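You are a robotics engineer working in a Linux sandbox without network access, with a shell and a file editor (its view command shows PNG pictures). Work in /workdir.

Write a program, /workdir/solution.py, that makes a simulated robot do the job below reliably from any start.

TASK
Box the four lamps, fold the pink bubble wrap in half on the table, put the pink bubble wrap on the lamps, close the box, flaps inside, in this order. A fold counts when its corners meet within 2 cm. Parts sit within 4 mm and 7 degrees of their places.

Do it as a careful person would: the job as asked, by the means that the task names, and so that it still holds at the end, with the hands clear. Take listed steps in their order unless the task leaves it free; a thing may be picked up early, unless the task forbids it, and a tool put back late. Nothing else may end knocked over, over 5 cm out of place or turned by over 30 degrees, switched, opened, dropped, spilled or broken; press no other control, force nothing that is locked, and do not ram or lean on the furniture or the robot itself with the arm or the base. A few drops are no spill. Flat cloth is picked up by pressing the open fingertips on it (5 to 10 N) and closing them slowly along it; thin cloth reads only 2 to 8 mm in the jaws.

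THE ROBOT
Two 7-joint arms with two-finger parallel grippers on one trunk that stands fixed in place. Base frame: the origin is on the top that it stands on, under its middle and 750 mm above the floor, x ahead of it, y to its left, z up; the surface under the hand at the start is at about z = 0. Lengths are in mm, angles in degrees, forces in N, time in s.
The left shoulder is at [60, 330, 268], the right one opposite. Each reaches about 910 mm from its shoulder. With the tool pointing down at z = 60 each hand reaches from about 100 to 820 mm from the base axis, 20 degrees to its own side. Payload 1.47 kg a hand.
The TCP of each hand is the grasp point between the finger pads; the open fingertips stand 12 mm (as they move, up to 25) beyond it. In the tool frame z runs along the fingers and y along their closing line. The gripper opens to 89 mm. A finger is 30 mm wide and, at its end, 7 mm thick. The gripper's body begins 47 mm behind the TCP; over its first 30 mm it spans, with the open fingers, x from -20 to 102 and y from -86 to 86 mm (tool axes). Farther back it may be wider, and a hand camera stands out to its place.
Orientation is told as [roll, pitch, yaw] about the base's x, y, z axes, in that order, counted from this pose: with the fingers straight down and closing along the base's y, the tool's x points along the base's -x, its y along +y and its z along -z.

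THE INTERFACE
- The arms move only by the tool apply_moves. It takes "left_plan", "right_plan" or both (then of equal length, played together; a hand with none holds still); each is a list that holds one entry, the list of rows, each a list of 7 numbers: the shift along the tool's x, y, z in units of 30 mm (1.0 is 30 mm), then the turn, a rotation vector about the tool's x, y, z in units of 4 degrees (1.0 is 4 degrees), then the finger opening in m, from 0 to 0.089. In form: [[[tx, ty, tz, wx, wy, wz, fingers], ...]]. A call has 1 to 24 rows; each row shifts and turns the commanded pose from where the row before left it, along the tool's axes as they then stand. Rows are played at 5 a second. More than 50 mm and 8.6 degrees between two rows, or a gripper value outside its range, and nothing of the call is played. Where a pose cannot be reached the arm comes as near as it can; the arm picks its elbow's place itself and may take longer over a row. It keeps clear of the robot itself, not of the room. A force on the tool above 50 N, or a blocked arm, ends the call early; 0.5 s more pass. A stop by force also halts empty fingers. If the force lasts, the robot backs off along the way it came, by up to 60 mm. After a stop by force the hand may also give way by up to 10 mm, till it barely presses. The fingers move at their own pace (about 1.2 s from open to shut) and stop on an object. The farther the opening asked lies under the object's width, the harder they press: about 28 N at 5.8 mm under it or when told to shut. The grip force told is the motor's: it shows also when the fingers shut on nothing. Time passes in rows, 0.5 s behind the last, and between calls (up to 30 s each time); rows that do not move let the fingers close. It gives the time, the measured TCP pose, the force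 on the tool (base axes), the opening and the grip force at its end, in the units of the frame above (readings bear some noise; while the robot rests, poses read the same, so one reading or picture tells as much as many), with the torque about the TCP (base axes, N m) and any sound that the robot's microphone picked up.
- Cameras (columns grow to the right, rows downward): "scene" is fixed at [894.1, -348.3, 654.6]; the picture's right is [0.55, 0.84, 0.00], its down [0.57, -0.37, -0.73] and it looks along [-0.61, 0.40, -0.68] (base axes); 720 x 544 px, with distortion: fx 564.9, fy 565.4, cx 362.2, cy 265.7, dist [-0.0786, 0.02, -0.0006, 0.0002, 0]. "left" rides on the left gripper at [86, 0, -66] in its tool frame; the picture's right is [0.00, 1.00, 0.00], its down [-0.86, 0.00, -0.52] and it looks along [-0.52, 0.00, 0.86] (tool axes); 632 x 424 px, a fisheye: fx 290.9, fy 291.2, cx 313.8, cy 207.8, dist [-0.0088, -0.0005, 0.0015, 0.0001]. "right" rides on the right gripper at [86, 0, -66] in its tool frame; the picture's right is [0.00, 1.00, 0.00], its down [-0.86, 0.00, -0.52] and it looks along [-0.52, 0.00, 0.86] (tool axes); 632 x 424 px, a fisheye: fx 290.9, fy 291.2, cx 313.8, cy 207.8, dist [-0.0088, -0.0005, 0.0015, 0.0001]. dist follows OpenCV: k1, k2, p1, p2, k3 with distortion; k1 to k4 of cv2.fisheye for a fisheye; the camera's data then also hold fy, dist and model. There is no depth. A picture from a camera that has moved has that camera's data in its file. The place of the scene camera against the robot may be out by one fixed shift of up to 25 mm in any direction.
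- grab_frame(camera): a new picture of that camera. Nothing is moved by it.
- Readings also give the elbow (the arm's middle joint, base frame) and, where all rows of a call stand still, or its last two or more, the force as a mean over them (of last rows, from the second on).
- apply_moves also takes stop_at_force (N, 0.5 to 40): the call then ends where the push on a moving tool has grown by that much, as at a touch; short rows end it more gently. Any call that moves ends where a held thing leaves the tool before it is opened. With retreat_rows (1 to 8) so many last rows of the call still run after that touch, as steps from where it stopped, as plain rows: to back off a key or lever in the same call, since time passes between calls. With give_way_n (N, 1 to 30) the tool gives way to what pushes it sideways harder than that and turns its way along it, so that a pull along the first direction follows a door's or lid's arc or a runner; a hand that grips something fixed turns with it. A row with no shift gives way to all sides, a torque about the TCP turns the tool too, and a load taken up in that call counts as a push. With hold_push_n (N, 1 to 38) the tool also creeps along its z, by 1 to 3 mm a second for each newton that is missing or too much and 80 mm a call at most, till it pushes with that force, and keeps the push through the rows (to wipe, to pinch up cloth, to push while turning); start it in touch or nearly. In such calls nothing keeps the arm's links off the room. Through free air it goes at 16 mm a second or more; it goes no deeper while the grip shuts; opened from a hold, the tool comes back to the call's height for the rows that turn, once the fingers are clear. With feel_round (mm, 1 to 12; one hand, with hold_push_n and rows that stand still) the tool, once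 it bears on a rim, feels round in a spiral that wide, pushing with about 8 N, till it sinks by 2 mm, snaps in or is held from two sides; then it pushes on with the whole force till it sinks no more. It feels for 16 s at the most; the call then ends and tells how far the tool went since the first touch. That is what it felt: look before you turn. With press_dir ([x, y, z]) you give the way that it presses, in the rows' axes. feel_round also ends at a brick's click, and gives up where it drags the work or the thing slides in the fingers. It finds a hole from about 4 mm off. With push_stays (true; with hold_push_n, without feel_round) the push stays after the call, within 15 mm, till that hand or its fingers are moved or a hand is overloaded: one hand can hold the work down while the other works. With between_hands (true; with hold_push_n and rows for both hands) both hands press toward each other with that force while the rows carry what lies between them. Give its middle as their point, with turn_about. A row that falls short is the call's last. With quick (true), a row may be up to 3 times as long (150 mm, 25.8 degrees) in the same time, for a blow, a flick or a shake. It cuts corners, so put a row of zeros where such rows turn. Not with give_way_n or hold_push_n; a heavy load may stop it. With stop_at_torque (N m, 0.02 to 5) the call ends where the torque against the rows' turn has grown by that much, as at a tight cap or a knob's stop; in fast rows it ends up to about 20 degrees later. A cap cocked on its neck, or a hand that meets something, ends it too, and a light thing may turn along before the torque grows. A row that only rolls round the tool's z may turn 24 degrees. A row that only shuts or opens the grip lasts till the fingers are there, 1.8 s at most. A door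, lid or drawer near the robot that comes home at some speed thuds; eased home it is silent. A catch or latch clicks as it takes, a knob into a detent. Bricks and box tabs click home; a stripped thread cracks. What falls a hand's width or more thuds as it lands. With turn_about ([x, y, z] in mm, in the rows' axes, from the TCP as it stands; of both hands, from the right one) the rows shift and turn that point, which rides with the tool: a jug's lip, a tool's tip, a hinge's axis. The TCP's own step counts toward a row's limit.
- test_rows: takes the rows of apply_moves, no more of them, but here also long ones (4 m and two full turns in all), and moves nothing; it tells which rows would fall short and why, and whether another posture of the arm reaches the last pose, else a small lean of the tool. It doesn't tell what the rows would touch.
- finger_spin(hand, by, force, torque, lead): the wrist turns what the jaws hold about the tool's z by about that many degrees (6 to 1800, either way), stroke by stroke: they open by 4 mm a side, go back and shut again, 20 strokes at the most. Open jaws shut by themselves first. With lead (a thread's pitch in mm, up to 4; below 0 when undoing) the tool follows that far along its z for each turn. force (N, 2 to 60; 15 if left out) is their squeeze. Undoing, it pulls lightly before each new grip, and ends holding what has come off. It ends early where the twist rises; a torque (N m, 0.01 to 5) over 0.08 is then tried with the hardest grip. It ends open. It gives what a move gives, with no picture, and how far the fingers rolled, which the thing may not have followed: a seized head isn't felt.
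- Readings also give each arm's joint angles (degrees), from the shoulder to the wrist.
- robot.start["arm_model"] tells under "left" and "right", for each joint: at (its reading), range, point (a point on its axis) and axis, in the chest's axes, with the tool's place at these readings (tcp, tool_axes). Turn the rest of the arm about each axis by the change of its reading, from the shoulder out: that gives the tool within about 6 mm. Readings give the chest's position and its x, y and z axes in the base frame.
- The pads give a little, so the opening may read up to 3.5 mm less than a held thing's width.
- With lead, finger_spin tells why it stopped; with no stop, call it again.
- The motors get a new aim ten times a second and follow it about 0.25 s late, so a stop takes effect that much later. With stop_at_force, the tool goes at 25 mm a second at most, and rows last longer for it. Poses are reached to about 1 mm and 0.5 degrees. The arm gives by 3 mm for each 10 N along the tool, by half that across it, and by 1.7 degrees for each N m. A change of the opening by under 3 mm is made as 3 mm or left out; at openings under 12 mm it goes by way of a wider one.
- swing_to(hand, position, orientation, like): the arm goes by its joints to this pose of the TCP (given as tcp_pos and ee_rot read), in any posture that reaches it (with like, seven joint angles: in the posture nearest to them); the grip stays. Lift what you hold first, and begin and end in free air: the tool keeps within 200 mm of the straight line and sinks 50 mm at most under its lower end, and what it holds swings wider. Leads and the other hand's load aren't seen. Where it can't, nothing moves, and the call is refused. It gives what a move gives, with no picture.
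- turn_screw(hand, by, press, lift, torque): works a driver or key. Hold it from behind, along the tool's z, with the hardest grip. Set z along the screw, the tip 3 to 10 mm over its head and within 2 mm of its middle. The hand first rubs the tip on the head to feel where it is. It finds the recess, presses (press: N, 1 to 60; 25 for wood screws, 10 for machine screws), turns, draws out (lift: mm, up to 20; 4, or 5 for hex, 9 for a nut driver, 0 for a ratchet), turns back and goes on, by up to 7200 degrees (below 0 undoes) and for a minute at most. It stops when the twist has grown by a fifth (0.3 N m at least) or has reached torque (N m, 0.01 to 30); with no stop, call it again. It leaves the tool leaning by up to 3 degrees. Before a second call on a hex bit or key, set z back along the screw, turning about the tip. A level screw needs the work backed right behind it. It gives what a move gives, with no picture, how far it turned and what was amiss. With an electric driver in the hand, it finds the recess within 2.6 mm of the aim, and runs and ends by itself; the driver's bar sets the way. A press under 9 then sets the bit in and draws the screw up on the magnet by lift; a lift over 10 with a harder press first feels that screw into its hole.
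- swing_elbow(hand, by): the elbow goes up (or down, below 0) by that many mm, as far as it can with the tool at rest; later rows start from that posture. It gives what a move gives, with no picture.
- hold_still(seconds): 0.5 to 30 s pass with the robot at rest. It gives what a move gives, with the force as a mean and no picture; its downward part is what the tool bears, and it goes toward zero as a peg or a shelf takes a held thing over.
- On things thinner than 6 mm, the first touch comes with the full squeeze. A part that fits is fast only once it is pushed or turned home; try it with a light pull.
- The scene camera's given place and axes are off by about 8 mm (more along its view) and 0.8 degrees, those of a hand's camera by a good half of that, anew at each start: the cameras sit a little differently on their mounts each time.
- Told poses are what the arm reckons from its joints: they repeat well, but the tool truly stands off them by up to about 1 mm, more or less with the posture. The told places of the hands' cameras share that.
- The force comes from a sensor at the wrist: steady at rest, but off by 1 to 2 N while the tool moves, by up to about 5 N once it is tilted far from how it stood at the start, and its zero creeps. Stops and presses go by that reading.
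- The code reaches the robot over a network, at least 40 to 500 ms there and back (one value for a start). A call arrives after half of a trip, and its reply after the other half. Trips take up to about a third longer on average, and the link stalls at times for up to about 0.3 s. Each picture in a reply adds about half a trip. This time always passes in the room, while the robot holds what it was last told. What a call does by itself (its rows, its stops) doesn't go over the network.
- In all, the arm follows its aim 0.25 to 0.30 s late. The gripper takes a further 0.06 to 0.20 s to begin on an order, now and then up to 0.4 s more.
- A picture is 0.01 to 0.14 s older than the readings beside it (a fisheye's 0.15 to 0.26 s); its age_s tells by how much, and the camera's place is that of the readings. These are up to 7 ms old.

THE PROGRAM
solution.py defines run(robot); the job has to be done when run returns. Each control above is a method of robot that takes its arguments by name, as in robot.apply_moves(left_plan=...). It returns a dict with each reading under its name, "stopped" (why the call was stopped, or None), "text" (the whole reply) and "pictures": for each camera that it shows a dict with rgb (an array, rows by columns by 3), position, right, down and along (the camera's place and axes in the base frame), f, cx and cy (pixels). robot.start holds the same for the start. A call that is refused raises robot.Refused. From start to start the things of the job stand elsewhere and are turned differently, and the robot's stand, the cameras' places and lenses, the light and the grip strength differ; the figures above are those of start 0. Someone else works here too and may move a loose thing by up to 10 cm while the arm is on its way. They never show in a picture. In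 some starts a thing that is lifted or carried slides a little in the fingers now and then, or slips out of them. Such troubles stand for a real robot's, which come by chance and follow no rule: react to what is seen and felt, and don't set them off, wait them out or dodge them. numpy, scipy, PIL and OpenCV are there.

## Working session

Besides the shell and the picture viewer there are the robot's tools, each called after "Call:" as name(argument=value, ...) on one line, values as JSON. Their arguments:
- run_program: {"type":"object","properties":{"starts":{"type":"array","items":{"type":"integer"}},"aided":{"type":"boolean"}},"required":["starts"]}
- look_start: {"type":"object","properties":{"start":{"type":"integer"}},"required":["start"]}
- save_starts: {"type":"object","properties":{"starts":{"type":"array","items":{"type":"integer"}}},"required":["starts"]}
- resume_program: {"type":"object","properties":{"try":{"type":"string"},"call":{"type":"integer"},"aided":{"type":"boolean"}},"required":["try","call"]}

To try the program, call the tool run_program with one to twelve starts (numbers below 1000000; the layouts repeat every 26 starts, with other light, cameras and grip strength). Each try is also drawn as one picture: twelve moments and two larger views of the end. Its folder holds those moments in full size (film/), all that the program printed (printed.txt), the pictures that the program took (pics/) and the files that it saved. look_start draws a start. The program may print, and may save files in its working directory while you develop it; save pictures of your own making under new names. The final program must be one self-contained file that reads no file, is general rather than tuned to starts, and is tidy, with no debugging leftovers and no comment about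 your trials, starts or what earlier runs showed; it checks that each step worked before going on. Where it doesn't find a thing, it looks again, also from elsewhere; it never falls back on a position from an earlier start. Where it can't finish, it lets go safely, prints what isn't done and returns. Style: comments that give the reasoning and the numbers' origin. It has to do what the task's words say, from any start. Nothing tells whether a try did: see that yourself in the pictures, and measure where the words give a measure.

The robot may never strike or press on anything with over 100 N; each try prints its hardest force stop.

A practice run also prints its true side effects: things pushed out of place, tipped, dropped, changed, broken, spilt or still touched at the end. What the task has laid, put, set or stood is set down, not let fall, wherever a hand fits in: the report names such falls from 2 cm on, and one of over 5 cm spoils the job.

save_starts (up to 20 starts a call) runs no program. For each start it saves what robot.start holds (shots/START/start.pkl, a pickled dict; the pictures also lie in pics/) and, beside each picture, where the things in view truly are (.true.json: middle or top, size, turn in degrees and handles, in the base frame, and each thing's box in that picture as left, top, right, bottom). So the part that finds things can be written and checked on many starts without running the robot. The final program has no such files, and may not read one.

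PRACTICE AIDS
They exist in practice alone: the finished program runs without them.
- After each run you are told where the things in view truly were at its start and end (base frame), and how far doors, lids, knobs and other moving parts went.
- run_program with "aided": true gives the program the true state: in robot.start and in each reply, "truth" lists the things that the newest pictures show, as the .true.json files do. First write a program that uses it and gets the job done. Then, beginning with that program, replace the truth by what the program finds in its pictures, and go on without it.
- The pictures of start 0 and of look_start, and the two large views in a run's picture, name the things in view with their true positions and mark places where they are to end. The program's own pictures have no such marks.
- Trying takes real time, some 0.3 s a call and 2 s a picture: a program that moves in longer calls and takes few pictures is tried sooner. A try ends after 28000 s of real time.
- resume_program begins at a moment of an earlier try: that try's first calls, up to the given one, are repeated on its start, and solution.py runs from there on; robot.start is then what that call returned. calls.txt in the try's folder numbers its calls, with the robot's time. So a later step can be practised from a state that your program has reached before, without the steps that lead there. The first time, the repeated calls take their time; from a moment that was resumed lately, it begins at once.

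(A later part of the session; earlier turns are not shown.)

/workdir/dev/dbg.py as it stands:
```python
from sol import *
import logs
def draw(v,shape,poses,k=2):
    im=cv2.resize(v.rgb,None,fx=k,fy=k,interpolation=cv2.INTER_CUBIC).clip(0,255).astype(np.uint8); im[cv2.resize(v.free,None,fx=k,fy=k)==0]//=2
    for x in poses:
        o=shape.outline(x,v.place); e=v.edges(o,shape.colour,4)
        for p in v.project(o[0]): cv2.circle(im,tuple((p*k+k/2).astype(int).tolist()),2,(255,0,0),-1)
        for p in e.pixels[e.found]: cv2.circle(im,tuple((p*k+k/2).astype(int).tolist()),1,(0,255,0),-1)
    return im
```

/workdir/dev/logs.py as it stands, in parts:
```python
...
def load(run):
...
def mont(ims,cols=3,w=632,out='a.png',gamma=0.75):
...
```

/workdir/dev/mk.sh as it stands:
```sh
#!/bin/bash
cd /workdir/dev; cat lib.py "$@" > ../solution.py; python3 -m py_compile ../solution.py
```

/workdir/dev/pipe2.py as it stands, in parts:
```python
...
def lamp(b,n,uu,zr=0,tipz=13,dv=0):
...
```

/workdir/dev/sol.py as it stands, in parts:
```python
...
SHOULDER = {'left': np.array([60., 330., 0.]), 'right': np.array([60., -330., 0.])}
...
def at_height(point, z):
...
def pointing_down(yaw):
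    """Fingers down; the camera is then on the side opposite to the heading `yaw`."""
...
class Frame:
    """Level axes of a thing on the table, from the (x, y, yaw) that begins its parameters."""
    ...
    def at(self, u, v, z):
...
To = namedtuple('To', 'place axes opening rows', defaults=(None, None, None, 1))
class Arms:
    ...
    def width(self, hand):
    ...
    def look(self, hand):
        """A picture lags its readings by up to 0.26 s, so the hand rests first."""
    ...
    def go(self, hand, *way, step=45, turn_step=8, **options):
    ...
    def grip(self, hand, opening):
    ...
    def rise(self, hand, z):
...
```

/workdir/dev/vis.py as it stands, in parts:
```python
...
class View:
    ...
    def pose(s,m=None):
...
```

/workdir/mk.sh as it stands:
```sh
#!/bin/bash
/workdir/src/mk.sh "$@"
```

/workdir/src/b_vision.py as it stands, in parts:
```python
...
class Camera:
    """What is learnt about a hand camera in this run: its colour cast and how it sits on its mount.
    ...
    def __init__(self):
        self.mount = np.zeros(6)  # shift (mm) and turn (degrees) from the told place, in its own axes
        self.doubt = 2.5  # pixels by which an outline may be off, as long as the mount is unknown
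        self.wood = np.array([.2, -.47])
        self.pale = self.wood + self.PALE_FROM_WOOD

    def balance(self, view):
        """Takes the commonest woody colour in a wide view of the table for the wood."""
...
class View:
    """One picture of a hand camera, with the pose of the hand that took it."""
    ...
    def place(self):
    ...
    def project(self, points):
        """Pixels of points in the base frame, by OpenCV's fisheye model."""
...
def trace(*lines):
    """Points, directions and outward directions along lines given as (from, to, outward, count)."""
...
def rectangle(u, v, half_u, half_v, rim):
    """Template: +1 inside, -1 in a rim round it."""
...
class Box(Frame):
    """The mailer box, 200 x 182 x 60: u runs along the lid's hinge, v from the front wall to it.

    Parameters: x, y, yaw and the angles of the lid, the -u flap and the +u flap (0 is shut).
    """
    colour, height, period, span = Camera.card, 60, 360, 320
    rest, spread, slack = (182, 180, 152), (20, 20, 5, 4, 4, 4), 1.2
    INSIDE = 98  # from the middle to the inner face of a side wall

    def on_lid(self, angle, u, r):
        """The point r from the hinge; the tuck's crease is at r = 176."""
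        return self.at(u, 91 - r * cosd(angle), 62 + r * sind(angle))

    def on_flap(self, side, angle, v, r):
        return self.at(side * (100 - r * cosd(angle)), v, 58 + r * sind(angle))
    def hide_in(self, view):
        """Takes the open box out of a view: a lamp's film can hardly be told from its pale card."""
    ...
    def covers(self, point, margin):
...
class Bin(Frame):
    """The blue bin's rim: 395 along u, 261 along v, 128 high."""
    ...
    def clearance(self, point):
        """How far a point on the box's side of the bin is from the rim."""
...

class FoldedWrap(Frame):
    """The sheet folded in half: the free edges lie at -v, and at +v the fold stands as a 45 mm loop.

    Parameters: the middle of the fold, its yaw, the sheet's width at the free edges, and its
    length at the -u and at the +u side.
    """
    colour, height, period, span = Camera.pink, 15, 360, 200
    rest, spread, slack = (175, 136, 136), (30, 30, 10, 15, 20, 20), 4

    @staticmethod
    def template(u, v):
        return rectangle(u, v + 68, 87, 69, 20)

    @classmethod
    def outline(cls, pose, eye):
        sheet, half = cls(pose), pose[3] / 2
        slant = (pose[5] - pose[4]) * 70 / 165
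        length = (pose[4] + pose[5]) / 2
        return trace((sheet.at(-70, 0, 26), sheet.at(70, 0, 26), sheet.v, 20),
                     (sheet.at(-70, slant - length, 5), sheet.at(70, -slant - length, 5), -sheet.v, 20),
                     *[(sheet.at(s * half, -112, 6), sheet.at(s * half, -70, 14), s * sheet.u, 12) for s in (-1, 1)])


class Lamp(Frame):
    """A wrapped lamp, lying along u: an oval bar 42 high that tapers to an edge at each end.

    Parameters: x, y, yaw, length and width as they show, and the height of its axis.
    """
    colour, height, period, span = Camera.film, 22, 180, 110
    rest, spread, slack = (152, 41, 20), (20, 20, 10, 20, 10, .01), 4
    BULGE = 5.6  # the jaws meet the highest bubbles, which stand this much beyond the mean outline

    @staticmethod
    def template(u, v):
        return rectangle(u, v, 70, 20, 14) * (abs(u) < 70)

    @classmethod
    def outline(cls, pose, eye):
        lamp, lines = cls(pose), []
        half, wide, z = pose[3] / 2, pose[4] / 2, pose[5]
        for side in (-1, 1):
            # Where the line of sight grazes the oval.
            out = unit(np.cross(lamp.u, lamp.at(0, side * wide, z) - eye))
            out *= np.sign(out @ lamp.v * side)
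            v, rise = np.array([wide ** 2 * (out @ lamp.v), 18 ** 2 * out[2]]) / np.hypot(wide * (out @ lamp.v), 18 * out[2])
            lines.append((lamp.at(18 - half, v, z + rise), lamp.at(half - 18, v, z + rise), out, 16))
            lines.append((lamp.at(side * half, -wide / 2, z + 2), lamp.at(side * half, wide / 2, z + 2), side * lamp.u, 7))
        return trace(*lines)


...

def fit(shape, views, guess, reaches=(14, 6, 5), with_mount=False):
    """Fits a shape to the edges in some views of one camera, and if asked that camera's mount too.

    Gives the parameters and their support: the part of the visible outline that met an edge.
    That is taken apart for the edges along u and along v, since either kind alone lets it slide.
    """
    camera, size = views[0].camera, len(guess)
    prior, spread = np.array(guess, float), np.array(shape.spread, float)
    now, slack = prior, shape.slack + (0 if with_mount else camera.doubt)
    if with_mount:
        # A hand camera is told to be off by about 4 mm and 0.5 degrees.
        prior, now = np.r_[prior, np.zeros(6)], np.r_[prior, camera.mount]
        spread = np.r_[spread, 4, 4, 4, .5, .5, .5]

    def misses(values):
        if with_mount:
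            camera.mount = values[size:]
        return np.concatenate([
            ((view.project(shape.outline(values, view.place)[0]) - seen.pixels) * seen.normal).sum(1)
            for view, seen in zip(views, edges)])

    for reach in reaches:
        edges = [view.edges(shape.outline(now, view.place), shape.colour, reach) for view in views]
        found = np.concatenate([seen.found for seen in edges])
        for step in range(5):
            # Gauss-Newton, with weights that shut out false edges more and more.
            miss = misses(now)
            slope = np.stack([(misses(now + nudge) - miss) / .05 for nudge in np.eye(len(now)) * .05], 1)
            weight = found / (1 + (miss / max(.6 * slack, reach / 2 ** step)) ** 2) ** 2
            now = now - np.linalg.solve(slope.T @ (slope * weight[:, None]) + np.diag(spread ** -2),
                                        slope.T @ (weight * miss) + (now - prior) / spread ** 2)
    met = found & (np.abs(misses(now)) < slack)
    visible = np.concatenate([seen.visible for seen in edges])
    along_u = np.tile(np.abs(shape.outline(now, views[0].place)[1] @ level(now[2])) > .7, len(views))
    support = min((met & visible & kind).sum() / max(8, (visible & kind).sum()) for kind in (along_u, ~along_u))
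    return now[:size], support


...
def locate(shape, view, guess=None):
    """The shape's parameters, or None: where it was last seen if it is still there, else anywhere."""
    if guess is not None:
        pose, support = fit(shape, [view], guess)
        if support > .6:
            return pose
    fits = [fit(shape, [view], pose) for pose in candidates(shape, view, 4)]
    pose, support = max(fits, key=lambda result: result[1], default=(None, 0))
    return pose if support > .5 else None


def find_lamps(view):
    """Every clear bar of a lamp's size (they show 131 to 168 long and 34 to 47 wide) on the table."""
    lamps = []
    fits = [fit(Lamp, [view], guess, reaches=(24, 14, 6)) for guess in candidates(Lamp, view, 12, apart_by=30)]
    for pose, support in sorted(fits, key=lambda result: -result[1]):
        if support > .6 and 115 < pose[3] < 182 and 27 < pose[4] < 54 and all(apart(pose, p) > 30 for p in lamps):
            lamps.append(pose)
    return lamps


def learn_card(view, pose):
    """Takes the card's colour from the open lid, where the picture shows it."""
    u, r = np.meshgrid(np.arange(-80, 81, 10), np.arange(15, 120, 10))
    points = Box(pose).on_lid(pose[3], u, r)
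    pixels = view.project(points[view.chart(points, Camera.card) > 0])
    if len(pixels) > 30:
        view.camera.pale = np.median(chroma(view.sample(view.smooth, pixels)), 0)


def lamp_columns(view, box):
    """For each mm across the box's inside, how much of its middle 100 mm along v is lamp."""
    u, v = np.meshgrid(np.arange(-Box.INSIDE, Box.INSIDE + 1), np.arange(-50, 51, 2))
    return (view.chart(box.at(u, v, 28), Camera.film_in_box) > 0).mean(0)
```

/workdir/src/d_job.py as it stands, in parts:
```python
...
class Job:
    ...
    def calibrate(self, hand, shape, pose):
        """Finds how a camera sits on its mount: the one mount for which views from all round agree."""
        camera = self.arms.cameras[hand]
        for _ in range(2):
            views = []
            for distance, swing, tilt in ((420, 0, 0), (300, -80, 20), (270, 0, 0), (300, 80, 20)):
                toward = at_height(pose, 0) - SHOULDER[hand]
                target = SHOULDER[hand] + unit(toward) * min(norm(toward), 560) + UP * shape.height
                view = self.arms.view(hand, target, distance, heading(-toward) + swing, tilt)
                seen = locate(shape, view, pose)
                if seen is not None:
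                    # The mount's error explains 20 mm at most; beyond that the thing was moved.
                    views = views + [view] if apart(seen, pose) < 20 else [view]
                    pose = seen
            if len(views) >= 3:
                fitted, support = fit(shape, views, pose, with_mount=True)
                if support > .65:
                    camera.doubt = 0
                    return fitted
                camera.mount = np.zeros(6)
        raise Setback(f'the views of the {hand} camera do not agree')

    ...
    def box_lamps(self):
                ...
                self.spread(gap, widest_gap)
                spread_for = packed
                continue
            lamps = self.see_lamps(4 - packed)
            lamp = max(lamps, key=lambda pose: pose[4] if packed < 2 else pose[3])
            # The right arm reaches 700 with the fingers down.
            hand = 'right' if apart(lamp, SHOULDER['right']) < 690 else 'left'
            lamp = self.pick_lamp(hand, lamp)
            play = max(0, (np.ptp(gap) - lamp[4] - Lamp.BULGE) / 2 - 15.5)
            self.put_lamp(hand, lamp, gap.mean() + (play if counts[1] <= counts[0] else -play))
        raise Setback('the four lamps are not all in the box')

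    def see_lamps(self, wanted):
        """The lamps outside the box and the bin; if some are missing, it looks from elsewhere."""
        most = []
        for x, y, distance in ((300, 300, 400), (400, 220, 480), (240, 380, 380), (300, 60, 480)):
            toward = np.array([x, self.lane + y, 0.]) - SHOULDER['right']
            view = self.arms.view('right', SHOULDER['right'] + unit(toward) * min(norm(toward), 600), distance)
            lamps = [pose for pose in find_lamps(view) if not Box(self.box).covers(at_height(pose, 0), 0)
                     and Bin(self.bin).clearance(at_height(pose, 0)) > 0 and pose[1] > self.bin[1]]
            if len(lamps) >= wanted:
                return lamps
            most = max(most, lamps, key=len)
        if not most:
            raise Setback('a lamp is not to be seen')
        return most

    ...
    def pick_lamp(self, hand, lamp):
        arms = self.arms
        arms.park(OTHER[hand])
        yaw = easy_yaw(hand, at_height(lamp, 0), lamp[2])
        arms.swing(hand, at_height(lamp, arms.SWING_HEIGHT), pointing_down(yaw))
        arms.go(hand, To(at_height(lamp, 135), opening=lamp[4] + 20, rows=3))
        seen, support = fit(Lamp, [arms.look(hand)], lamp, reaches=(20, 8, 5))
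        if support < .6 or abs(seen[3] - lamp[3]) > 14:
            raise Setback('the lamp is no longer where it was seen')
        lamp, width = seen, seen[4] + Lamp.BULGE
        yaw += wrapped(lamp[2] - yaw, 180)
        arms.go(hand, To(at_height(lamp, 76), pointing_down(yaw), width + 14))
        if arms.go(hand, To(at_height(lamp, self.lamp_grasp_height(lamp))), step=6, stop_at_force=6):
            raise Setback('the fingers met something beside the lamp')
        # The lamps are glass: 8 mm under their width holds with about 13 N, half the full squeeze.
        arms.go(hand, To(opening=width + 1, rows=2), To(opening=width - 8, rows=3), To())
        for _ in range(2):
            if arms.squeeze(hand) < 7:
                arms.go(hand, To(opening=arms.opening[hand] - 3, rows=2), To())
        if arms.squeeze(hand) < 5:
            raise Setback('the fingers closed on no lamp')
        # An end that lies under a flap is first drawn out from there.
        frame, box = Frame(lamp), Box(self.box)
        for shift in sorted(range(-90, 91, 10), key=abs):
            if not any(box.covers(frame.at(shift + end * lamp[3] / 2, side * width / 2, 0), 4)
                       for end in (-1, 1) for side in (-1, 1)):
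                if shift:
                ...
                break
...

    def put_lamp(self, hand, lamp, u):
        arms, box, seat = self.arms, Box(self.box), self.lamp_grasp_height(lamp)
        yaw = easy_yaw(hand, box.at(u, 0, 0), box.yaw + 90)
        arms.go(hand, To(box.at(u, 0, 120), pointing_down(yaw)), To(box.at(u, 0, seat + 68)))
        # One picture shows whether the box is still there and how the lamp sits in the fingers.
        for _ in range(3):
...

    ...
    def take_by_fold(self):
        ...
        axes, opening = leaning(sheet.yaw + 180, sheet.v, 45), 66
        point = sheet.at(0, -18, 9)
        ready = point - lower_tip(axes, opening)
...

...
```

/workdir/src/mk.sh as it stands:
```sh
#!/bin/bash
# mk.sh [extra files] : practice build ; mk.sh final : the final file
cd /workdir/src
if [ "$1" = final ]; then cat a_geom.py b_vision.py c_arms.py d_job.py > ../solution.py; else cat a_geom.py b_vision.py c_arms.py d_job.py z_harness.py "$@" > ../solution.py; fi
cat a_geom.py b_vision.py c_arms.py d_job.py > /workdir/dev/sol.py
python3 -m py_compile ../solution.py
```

```bash
cd /workdir/src; sed -i 's/Camera.pink, 15, 360, 200/Camera.pink, 15, 180, 200/' b_vision.py; ./mk.sh; cd ../dev; cat > t10.py <<'E'
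from dbg import *
import pickle
np.set_printoptions(precision=2,suppress=True,linewidth=200)
M=pickle.load(open('mounts.pkl','rb')); ims=[]; ims2=[]
for run in ('041_start27','041_start4','041_start2','041_start6','041_start38'):
    L=logs.load(run); cams={h:Camera() for h in SHOULDER}; print(run)
    for e in L:
        h=e['cam']; cam=cams[h]; v=View(cam,e['pic'],e['p'],e['R'],e['g']); tag=e['tag']
        if tag=='survey':
            cam.balance(v)
            if h=='right' and len(ims)<2: ims.append((draw(v,Box,[locate(Box,v)]),run))
            cam.mount=M[run,h][0]; cam.doubt=0
        if tag=='foldtop':
            x=locate(FoldedWrap,v); im=draw(v,FoldedWrap,[x]); C=np.array(e['truth']['pink bubble wrap']['own_corners']); print(x,C.tolist())
            for i,p in enumerate(v.project(C)): cv2.circle(im,tuple((p*2+1).astype(int).tolist()),4,(0,0,255) if i in(0,3) else (255,255,0),-1)
            ims2.append((im[0:600,250:1050],run))
logs.mont(ims,2,950); logs.mont(ims2,3,640,'b.png')
E
python3 t10.py
```

```text
041_start27
[580.62 162.28   3.51 177.63 130.96 136.24] [[512.0, 39.0, 2.0], [503.0, 27.0, 2.0], [668.0, 31.0, 5.0], [677.0, 37.0, 2.0]]
041_start4
[579.67 363.98   7.35 174.87 142.62 155.17] [[517.0, 232.0, 2.0], [509.0, 213.0, 8.0], [674.0, 222.0, 12.0], [681.0, 241.0, 2.0]]
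041_start2
[582.94 265.11   3.11 177.74 130.64 135.7 ] [[513.0, 142.0, 2.0], [503.0, 130.0, 2.0], [668.0, 134.0, 5.0], [678.0, 139.0, 2.0]]
041_start6
[579.44 315.8    5.63 173.85 130.93 140.48] [[509.0, 189.0, 2.0], [507.0, 177.0, 2.0], [672.0, 184.0, 7.0], [674.0, 186.0, 2.0]]
041_start38
[582.48 171.03  -0.3  175.86 126.07 134.77] [[506.0, 45.0, 2.0], [501.0, 49.0, 7.0], [666.0, 53.0, 7.0], [671.0, 35.0, 2.0]]
```

View /workdir/dev/a.png

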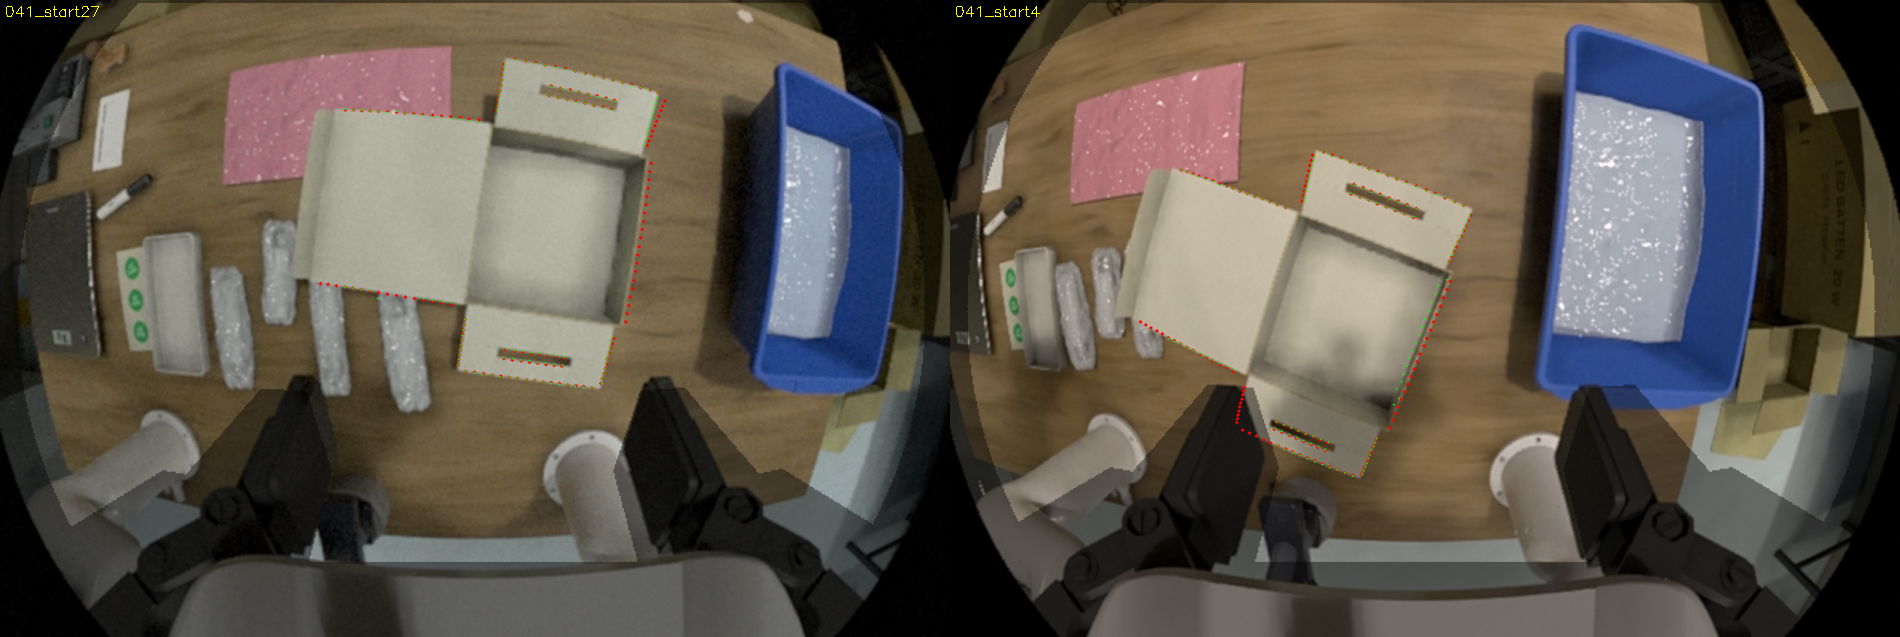

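View /workdir/dev/b.png

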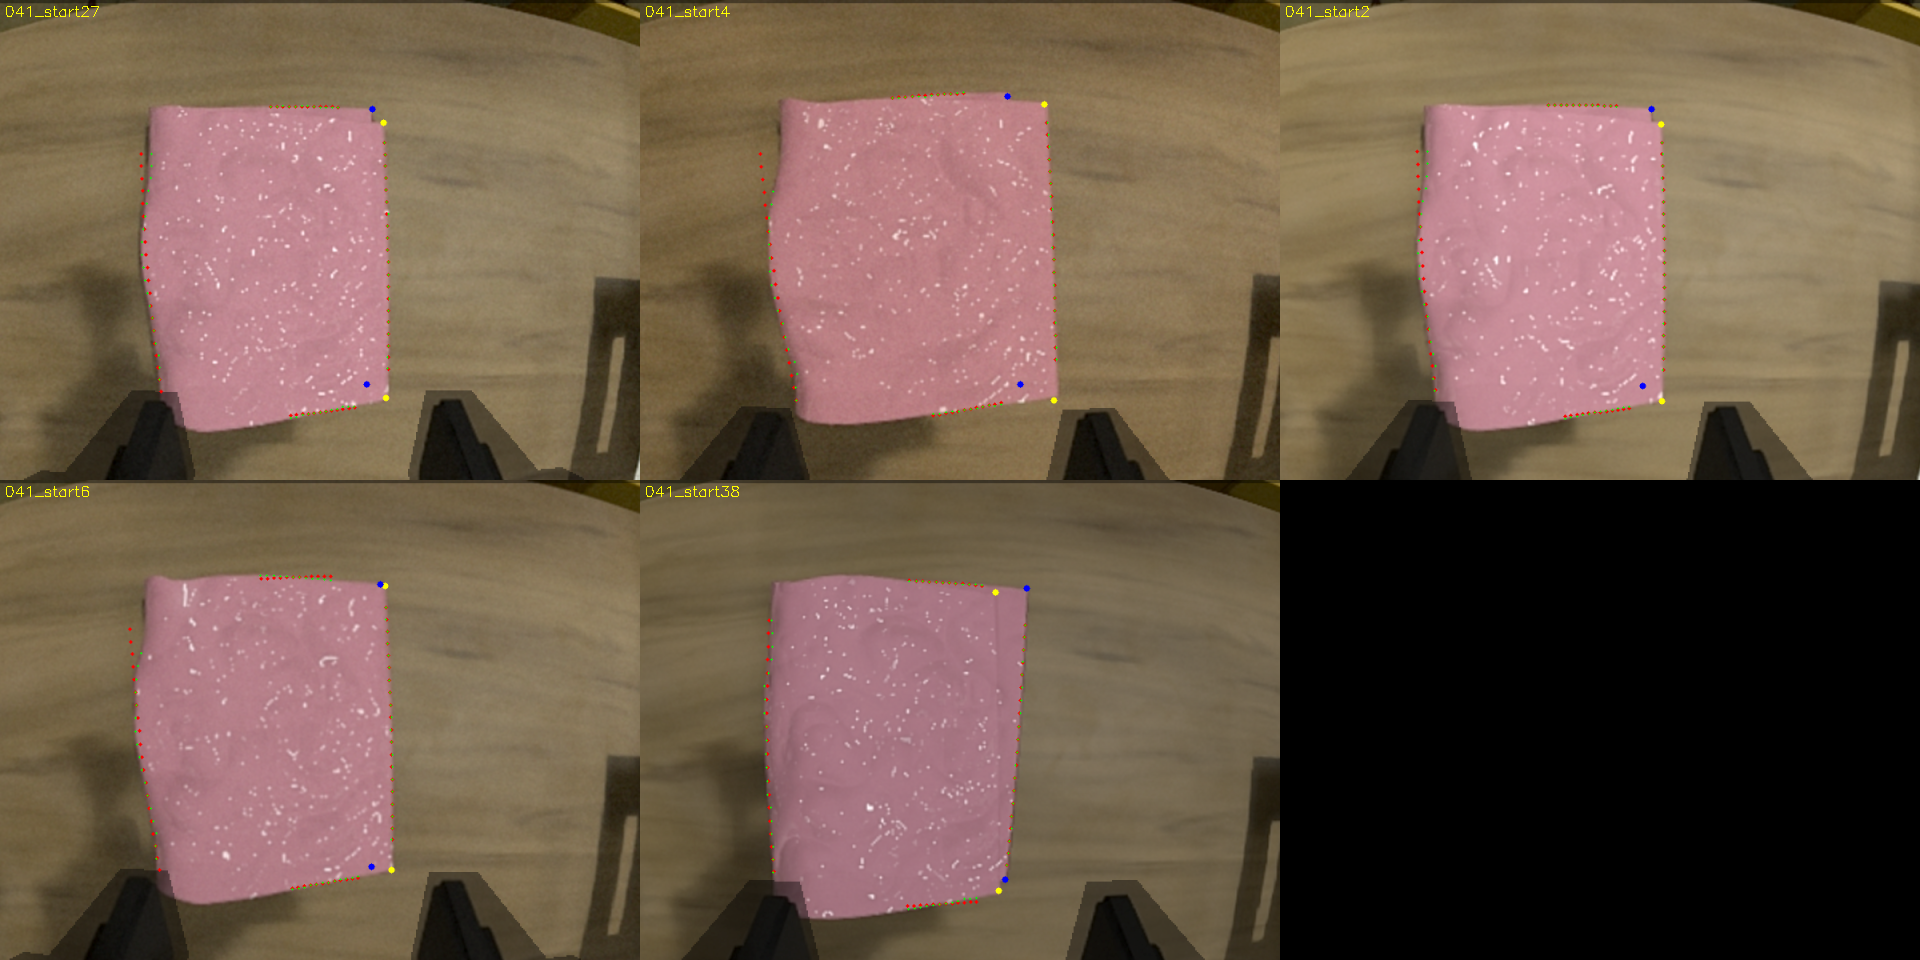

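```bash
cd /workdir/src; python3 - <<'E'
s=open('b_vision.py').read()
def rep(a,b):
    global s
    assert s.count(a)==1,(s.count(a),a)
    s=s.replace(a,b)
a=s.index('class FoldedWrap'); b=s.index('class Lamp(')
s=s[:a]+'''class FoldedWrap(Frame):
    """The sheet folded in half: the free edges lie at -v, and at +v the fold stands as a 45 mm loop.

    Parameters: the middle of the fold, the yaw, the width near the free edges and the length.
    """
    colour, height, period, span = Camera.pink, 15, 180, 200
    rest, spread, slack = (175, 136), (30, 30, 10, 15, 20), 5

    @staticmethod
    def template(u, v):
        return rectangle(u, v + 68, 87, 69, 20)

    @classmethod
    def outline(cls, pose, eye):
        """The fold is wavy, so only its middle is used, where the fingers will take it."""
        sheet, half, end = cls(pose), pose[3] / 2, -pose[4]
        return trace((sheet.at(-20, 0, 26), sheet.at(20, 0, 26), sheet.v, 10),
                     (sheet.at(-70, end, 5), sheet.at(70, end, 5), -sheet.v, 12),
                     *[(sheet.at(s * half, end + 22, 6), sheet.at(s * half, end + 66, 14), s * sheet.u, 12) for s in (-1, 1)])


'''+s[b:]
rep('''        self.doubt = 2.5  # pixels by which an outline may be off, as long as the mount is unknown
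''','''        self.calibrated = False
''')
rep("def fit(shape, views, guess, reaches=(14, 6, 5), with_mount=False):","def fit(shape, views, guess, reaches=(14, 6, 4)):")
rep('''of one camera, and if asked that camera's mount too.''','''of one camera, and its mount too while that is unknown.''')
rep('''    now, slack = prior, shape.slack + (0 if with_mount else camera.doubt)
    if with_mount:
        # A hand camera is told to be off by about 4 mm and 0.5 degrees.
        prior, now = np.r_[prior, np.zeros(6)], np.r_[prior, camera.mount]
        spread = np.r_[spread, 4, 4, 4, .5, .5, .5]

    def misses(values):
        if with_mount:
''','''    if not camera.calibrated:
        # A hand camera is told to be off by about 4 mm and 0.5 degrees.
        camera.mount = np.zeros(6)
        prior, spread = np.r_[prior, camera.mount], np.r_[spread, 4, 4, 4, .5, .5, .5]
    now = prior

    def misses(values):
        if not camera.calibrated:
''')
rep("max(.6 * slack, reach","max(.6 * shape.slack, reach")
rep("np.abs(misses(now)) < slack)","np.abs(misses(now)) < shape.slack)")
rep("rest, spread, slack = (182, 180, 152), (20, 20, 5, 4, 4, 4), 1.2","rest, spread, slack = (182, 180, 152), (20, 20, 5, 4, 4, 4), 1.5")
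open('b_vision.py','w').write(s)
s=open('d_job.py').read()
rep('''                fitted, support = fit(shape, views, pose, with_mount=True)
                if support > .65:
                    camera.doubt = 0
                    return fitted
                camera.mount = np.zeros(6)
''','''                fitted, support = fit(shape, views, pose)
                if support > .65:
                    camera.calibrated = True
                    return fitted
''')
rep('''        camera = self.arms.cameras[hand]
        for _ in range(2):
''','''        camera = self.arms.cameras[hand]
        camera.calibrated = False
        for _ in range(2):
''')
rep('''            lamps = [pose for pose in find_lamps(view) if not Box(self.box).covers(at_height(pose, 0), 0)
                     and Bin(self.bin).clearance(at_height(pose, 0)) > 0 and pose[1] > self.bin[1]]
''','''            Box(self.box).hide_in(view)
            lamps = [pose for pose in find_lamps(view) if pose[1] > self.bin[1] + 150]
''')
rep('''        seen, support = fit(Lamp, [arms.look(hand)], lamp, reaches=(20, 8, 5))
''','''        view = arms.look(hand)
        Box(self.box).hide_in(view)
        seen, support = fit(Lamp, [view], lamp, reaches=(24, 14, 6))
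''')
a=s.index("        # An end that lies under a flap is first"); b=s.index("    def put_lamp")
s=s[:a]+'''        return lamp

    def draw_out(self, hand, lamp):
        """If an end of the held lamp lies under a flap, slides it out and lets go, to be seen whole."""
        arms, frame, box = self.arms, Frame(lamp), Box(self.box)
        for shift in sorted(range(-90, 91, 10), key=abs):
            # Its hidden end may be up to 15 farther than it seems.
            half = lamp[3] / 2 + (15 if shift else 0)
            if not any(box.covers(frame.at(shift + end * half, side * lamp[4] / 2, 0), 6) for end in (-1, 1) for side in (-1, 1)):
                break
        if shift:
            arms.shift(hand, frame.u * shift, step=12)
            arms.grip(hand, arms.width(hand) + 14)
            arms.rise(hand, 120)
        return bool(shift)

'''+s[b:]
rep('''            play = max(0,''','''            if self.draw_out(hand, lamp):
                continue
            play = max(0,''')
rep('''        arms.go(hand, To(box.at(u, 0, 120), pointing_down(yaw)), To(box.at(u, 0, seat + 68)))
''','''        arms.go(hand, To(at_height(arms.place[hand], 120), rows=3), To(box.at(u, 0, 120), pointing_down(yaw)),
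                To(box.at(u, 0, seat + 68)))
''')
rep("point = sheet.at(0, -18, 9)","point = sheet.at(0, -24, 9)")
open('d_job.py','w').write(s)
E
./mk.sh; cd ../dev; sed -i 's/cam.doubt=0/cam.calibrated=True/' t9.py t10.py; python3 t9.py | grep -v "array\|prelamp\|lamps\|  0.[0-9]s"
```

```text
041_start2
  wrap [540.7 115.3  -0.1]
  survey [ 0.9 -3.3  0.1  0.9  1.5 -0.3] 0.60 [ 3.6 -1.1  0.3] 0.97 0.9s
  fold [584.7 266.9   1.8 178.3 134.9] 1.00 truth nose [592.5 260.5] -0.3 [584.7 266.9   1.8 178.3 134.9] None
041_start4
  wrap [542.9 217.7   0.3]
  survey [ 0.8  6.4  0.3 -0.4  0.1 -0.1] 0.63 [2.  6.7 0.4] 0.91 0.9s
  fold [586.  366.1   3.5 173.9 150.3] 1.00 truth nose [590.  358.5] 1.7 [586.  366.1   3.6 173.9 150.3] None
041_start6
  wrap [544.3 165.1  -0.1]
  survey [-3.7  1.8  0.7 -0.4 -1.2  0.2] 0.85 [3.  1.8 1.1] 0.96 0.9s
  fold [583.8 317.7   2.4 173.4 137.2] 1.00 truth nose [590. 310.] 1.4 [583.7 317.7   2.4 173.4 137.2] None
041_start20
  wrap [491.9 221.4  -0.6]
  survey [ 1.4  7.9  0.3  0.2 -1.2 -0.3] 0.79 [0.1 8.3 0.4] 0.94 0.9s
041_start27
  wrap [540.8  15.6   0.2]
  survey [ 4.1 -3.6 -0.7  0.5  1.2 -0.5] 0.67 [ 3.2  0.3 -0.4] 1.00 0.9s
  fold [582.5 164.3   2.1 178.1 135.5] 1.00 truth nose [591.5 157.5] -0.3 [582.5 164.3   2.1 178.1 135.5] None
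041_start38
  wrap [538.1  18.4   0. ]
  survey [-0.6  5.5 -0.2 -0.3  0.8 -1.2] 0.80 [2.6 6.2 0.5] 0.75 0.9s
  fold [585.4 171.8  -2.6 177.3 131.1] 1.00 truth nose [588.5 170. ] -0.7 [585.4 171.8  -2.6 177.3 131.1] None
```

```bash
cd /workdir/src; sed -i 's/        if support > .6:\n            return pose/XX/' b_vision.py; python3 - <<'E'
s=open('/workdir/src/b_vision.py').read()
s=s.replace("        if support > .6:\n            return pose","        if support > .55:\n            return pose").replace("return pose if support > .5 else None","return pose if support > .45 else None")
open('/workdir/src/b_vision.py','w').write(s)
E
./mk.sh
```

```text
(no output)
```

Call:
run_program(starts=[0,3], aided=true)

```text
start 0: the program ran to its end; ended at 428 s after 266 calls; force stops 0; side effects: none; picture: runs/044_start0/film.png
truly, at the start (base frame, mm): mailer box middle [399.0, -199.0, 30.0], turned -13.0 degrees; long wrapped lamp middle [286.0, 256.0, 21.0], turned -87.0 degrees; short wrapped lamp middle [324.0, 176.0, 21.0], turned -92.0 degrees; long wrapped lamp middle [296.0, 108.0, 21.0], turned -88.0 degrees; long wrapped lamp middle [316.0, -1.0, 21.0], turned -100.0 degrees; pink bubble wrap middle [540.0, 115.0, 2.0], its own corners [[458.0, 270.0, 2.0], [458.0, -40.0, 3.0], [622.0, -40.0, 2.0], [622.0, 270.0, 2.0]], 100% lying open; table top [350.0, 50.0, 0.0], turned -90.0 degrees; lamps top [399.0, -199.0, 45.0], turned -13.0 degrees; mailer box lid middle [440.0, -23.0, 60.0], turned to 180.9 degrees (shut 0.0, open 180.0); mailer box left flap middle [266.0, -165.0, 58.0], turned to 180.1 degrees (shut 0.0, open 180.0); mailer box tuck flap middle [460.0, 68.0, 74.0], turned to 68.0 degrees (shut 90.0, open 0.0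); mailer box right flap middle [529.0, -226.0, 76.0], turned to 152.1 degrees (shut 0.0, open 180.0); white weighing tray middle [295.0, 358.0, 13.0], turned -90.0 degrees; green pass sticker middle [350.0, 459.0, 1.0], turned -70.0 degrees; green pass sticker middle [300.0, 455.0, 1.0], turned -80.0 degrees; sticker sheet middle [300.0, 455.0, 0.0], turned -86.0 degrees
truly, at the end (base frame, mm): mailer box middle [481.0, -81.0, 30.0], turned 0.0 degrees; long wrapped lamp middle [552.0, -81.0, 24.0], turned 2.0 degrees; short wrapped lamp middle [465.0, -82.0, 24.0], turned -3.0 degrees; long wrapped lamp middle [509.0, -80.0, 24.0], turned -2.0 degrees; long wrapped lamp middle [409.0, -76.0, 24.0], turned 1.0 degrees; pink bubble wrap middle [488.0, -147.0, 61.0], its own corners [[407.0, -167.0, 31.0], [416.0, -237.0, 2.0], [576.0, -201.0, 7.0], [571.0, -167.0, 43.0]], 45% lying open; lamps top [481.0, -81.0, 45.0], turned 0.0 degrees; mailer box tuck flap middle [481.0, 192.0, 60.0], turned to 67.9 degrees (shut 90.0, open 0.0); mailer box lid middle [481.0, 98.0, 53.0], turned to 185.3 degrees (shut 0.0, open 180.0); blue bin middle [400.0, -532.0, 65.0], turned -96.0 degrees; marker pen middle [460.0, 470.0, 9.0], turned -70.0 degrees; white weighing tray middle [295.0, 358.0, 13.0], turned -90.0 degrees; large bubble wrap sheet middle [411.0, -534.0, 24.0], its own corners [[285.0, -423.0, 43.0], [256.0, -614.0, 37.0], [549.0, -644.0, 39.0], [559.0, -452.0, 39.0]], 89% lying open; green pass sticker middle [350.0, 459.0, 1.0], turned -70.0 degrees; small bubble wrap sheet middle [417.0, -534.0, 15.0], its own corners [[281.0, -435.0, 15.0], [265.0, -606.0, 15.0], [553.0, -633.0, 14.0], [570.0, -462.0, 15.0]], 100% lying open; small bubble wrap sheet middle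 [407.0, -532.0, 10.0], its own corners [[272.0, -431.0, 10.0], [254.0, -602.0, 10.0], [542.0, -633.0, 10.0], [560.0, -462.0, 10.0]], 100% lying open
truly, parts that move: mailer box lid turns from 0 (shut) to 180 (open) degrees: 180.9 at the start, 180.9 to 185.3 on the way, 185.3 at the end; mailer box left flap turns from 0 (shut) to 180 (open) degrees: 180.1 at the start, 180.1 to 180.5 on the way, 180.5 at the end; mailer box tuck flap turns from 90 (shut) to 0 (open) degrees: 68 at the start, 67.9 to 68 on the way, 67.9 at the end; mailer box right flap turns from 0 (shut) to 180 (open) degrees: 152.1 at the start, 152.1 to 152.5 on the way, 152.5 at the end; parcel scale tare button slides from 0 (shut) to 2 (open) mm: -0 at the start, -0 to -0 on the way, -0 at the end
Could not box the four lamps: the box is not to be seen under the lamp
see_fold [533.7 359.8   0.9 177.4 131.1] w69.5 wrap top45 d(-4, -4)(-6, 10) gaps 8 13
see_fold [533.7 360.3   1.1 176.7 131.8] w69.5 wrap top45 d(-4, -4)(-6, 10) gaps 8 13
Could not put the wrap on the lamps: the wrap does not lie inside the box
Could not put the wrap on the lamps: the wrap does not lie folded
Could not put the wrap on the lamps: the wrap does not lie folded
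Could not put the wrap on the lamps: the wrap does not lie folded
Not done: put the wrap on the lamps; close the box

start 3: the program ran to its end; ended at 438 s after 286 calls; force stops 0; side effects: none; picture: runs/044_start3/film.png
truly, at the start (base frame, mm): mailer box middle [251.0, -189.0, 30.0], turned -74.0 degrees; long wrapped lamp middle [271.0, 253.0, 21.0], turned 85.0 degrees; short wrapped lamp middle [384.0, 180.0, 21.0], turned -91.0 degrees; long wrapped lamp middle [309.0, 111.0, 21.0], turned -95.0 degrees; long wrapped lamp middle [367.0, 4.0, 21.0], turned -78.0 degrees; pink bubble wrap middle [537.0, 158.0, 2.0], its own corners [[455.0, 313.0, 2.0], [455.0, 3.0, 3.0], [619.0, 3.0, 2.0], [620.0, 313.0, 2.0]], 100% lying open; table top [350.0, 50.0, 0.0], turned -90.0 degrees; lamps top [251.0, -189.0, 45.0], turned -74.0 degrees; mailer box lid middle [424.0, -139.0, 61.0], turned to 180.4 degrees (shut 0.0, open 180.0); mailer box tuck flap middle [513.0, -112.0, 75.0], turned to 68.0 degrees (shut 90.0, open 0.0); mailer box right flap middle [290.0, -316.0, 76.0], turned to 152.0 degrees (shut 0.0, open 180.0); mailer box left flap middle [215.0, -56.0, 58.0], turned to 180.1 degrees (shut 0.0, open 180.0); white weighing tray middle [295.0, 358.0, 13.0], turned -90.0 degrees; marker pen middle [460.0, 470.0, 9.0], turned -70.0 degrees; green pass sticker middle [350.0, 458.0, 1.0], turned -70.0 degrees; green pass sticker middle [300.0, 455.0, 1.0], turned -80.0 degrees
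truly, at the end (base frame, mm): mailer box middle [482.0, -92.0, 30.0], turned 0.0 degrees; long wrapped lamp middle [554.0, -90.0, 24.0], turned -178.0 degrees; short wrapped lamp middle [464.0, -88.0, 24.0], turned -2.0 degrees; long wrapped lamp middle [510.0, -91.0, 24.0], turned -2.0 degrees; long wrapped lamp middle [410.0, -84.0, 24.0], turned 3.0 degrees; pink bubble wrap middle [482.0, 99.0, 46.0], its own corners [[386.0, 216.0, 33.0], [415.0, -46.0, 70.0], [577.0, -20.0, 69.0], [548.0, 248.0, 34.0]], 90% lying open; table top [350.0, 50.0, 0.0], turned -90.0 degrees; lamps top [482.0, -92.0, 45.0], turned 0.0 degrees; mailer box lid middle [482.0, 85.0, 38.0], turned to 195.0 degrees (shut 0.0, open 180.0); mailer box tuck flap middle [482.0, 183.0, 23.0], turned to 40.3 degrees (shut 90.0, open 0.0); mailer box left flap middle [345.0, -90.0, 57.0], turned to 182.2 degrees (shut 0.0, open 180.0); blue bin middle [399.0, -532.0, 65.0], turned -96.0 degrees; mailer box right flap middle [615.0, -90.0, 75.0], turned to 153.8 degrees (shut 0.0, open 180.0); large bubble wrap sheet middle [411.0, -534.0, 24.0], its own corners [[285.0, -423.0, 43.0], [255.0, -614.0, 37.0], [549.0, -644.0, 39.0], [559.0, -452.0, 39.0]], 89% lying open; small bubble wrap sheet middle [417.0, -534.0, 15.0], its own corners [[281.0, -435.0, 15.0], [265.0, -606.0, 15.0], [553.0, -634.0, 14.0], [570.0, -462.0, 15.0]], 100% lying open; small bubble wrap sheet middle [407.0, -532.0, 10.0], its own corners [[272.0, -431.0, 10.0], [254.0, -602.0, 10.0], [542.0, -633.0, 10.0], [560.0, -462.0, 10.0]], 100% lying open
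truly, parts that move: mailer box lid turns from 0 (shut) to 180 (open) degrees: 180.4 at the start, 180.4 to 195 on the way, 195 at the end; mailer box tuck flap turns from 90 (shut) to 0 (open) degrees: 68 at the start, 31.3 to 68 on the way, 40.3 at the end; mailer box right flap turns from 0 (shut) to 180 (open) degrees: 152 at the start, 152 to 153.8 on the way, 153.8 at the end; mailer box left flap turns from 0 (shut) to 180 (open) degrees: 180.1 at the start, 180.1 to 182.2 on the way, 182.2 at the end; parcel scale tare button slides from 0 (shut) to 2 (open) mm: -0 at the start, -0 to -0 on the way, -0 at the end
Could not box the four lamps: the box is not to be seen under the lamp
see_fold [534.6 362.8   0.9 182.4 132.8] w69.7 wrap top45 d(-14, 8)(-14, 10) gaps 17 18
see_fold [534.4 363.4   1.1 182.1 133.7] w69.7 wrap top45 d(-14, 8)(-14, 10) gaps 17 18
  STOP 235 stopped in row 5 (left hand): the held thing left the tool; the commanded pose is now the measured one
Could not put the wrap on the lamps: stopped in row 5 (left hand): the held thing left the tool; the commanded pose is now the measured one
see_fold [491.8 153.9 -10.1 174.1 139.3] w88.7 wrap top77 d(-21, -246)(-21, -250) gaps 253 258
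  STOP 252 stopped in row 5 (left hand): the held thing left the tool; the commanded pose is now the measured one
Could not put the wrap on the lamps: stopped in row 5 (left hand): the held thing left the tool; the commanded pose is now the measured one
see_fold [470.9 140.1   4.  196.8 137.7] w88.7 wrap top64 d(-20, -259)(-21, -267) gaps 267 275
  STOP 270 stopped in row 5 (left hand): the held thing left the tool; the commanded pose is now the measured one
Could not put the wrap on the lamps: stopped in row 5 (left hand): the held thing left the tool; the commanded pose is now the measured one
see_fold [520.5  26.3 -82.7 175.2 137.7] w88.7 wrap top72 d(-22, -262)(-23, -268) gaps 266 272
Could not put the wrap on the lamps: swing_to was refused: it found no way there; nothing moved
Not done: put the wrap on the lamps; close the box
```

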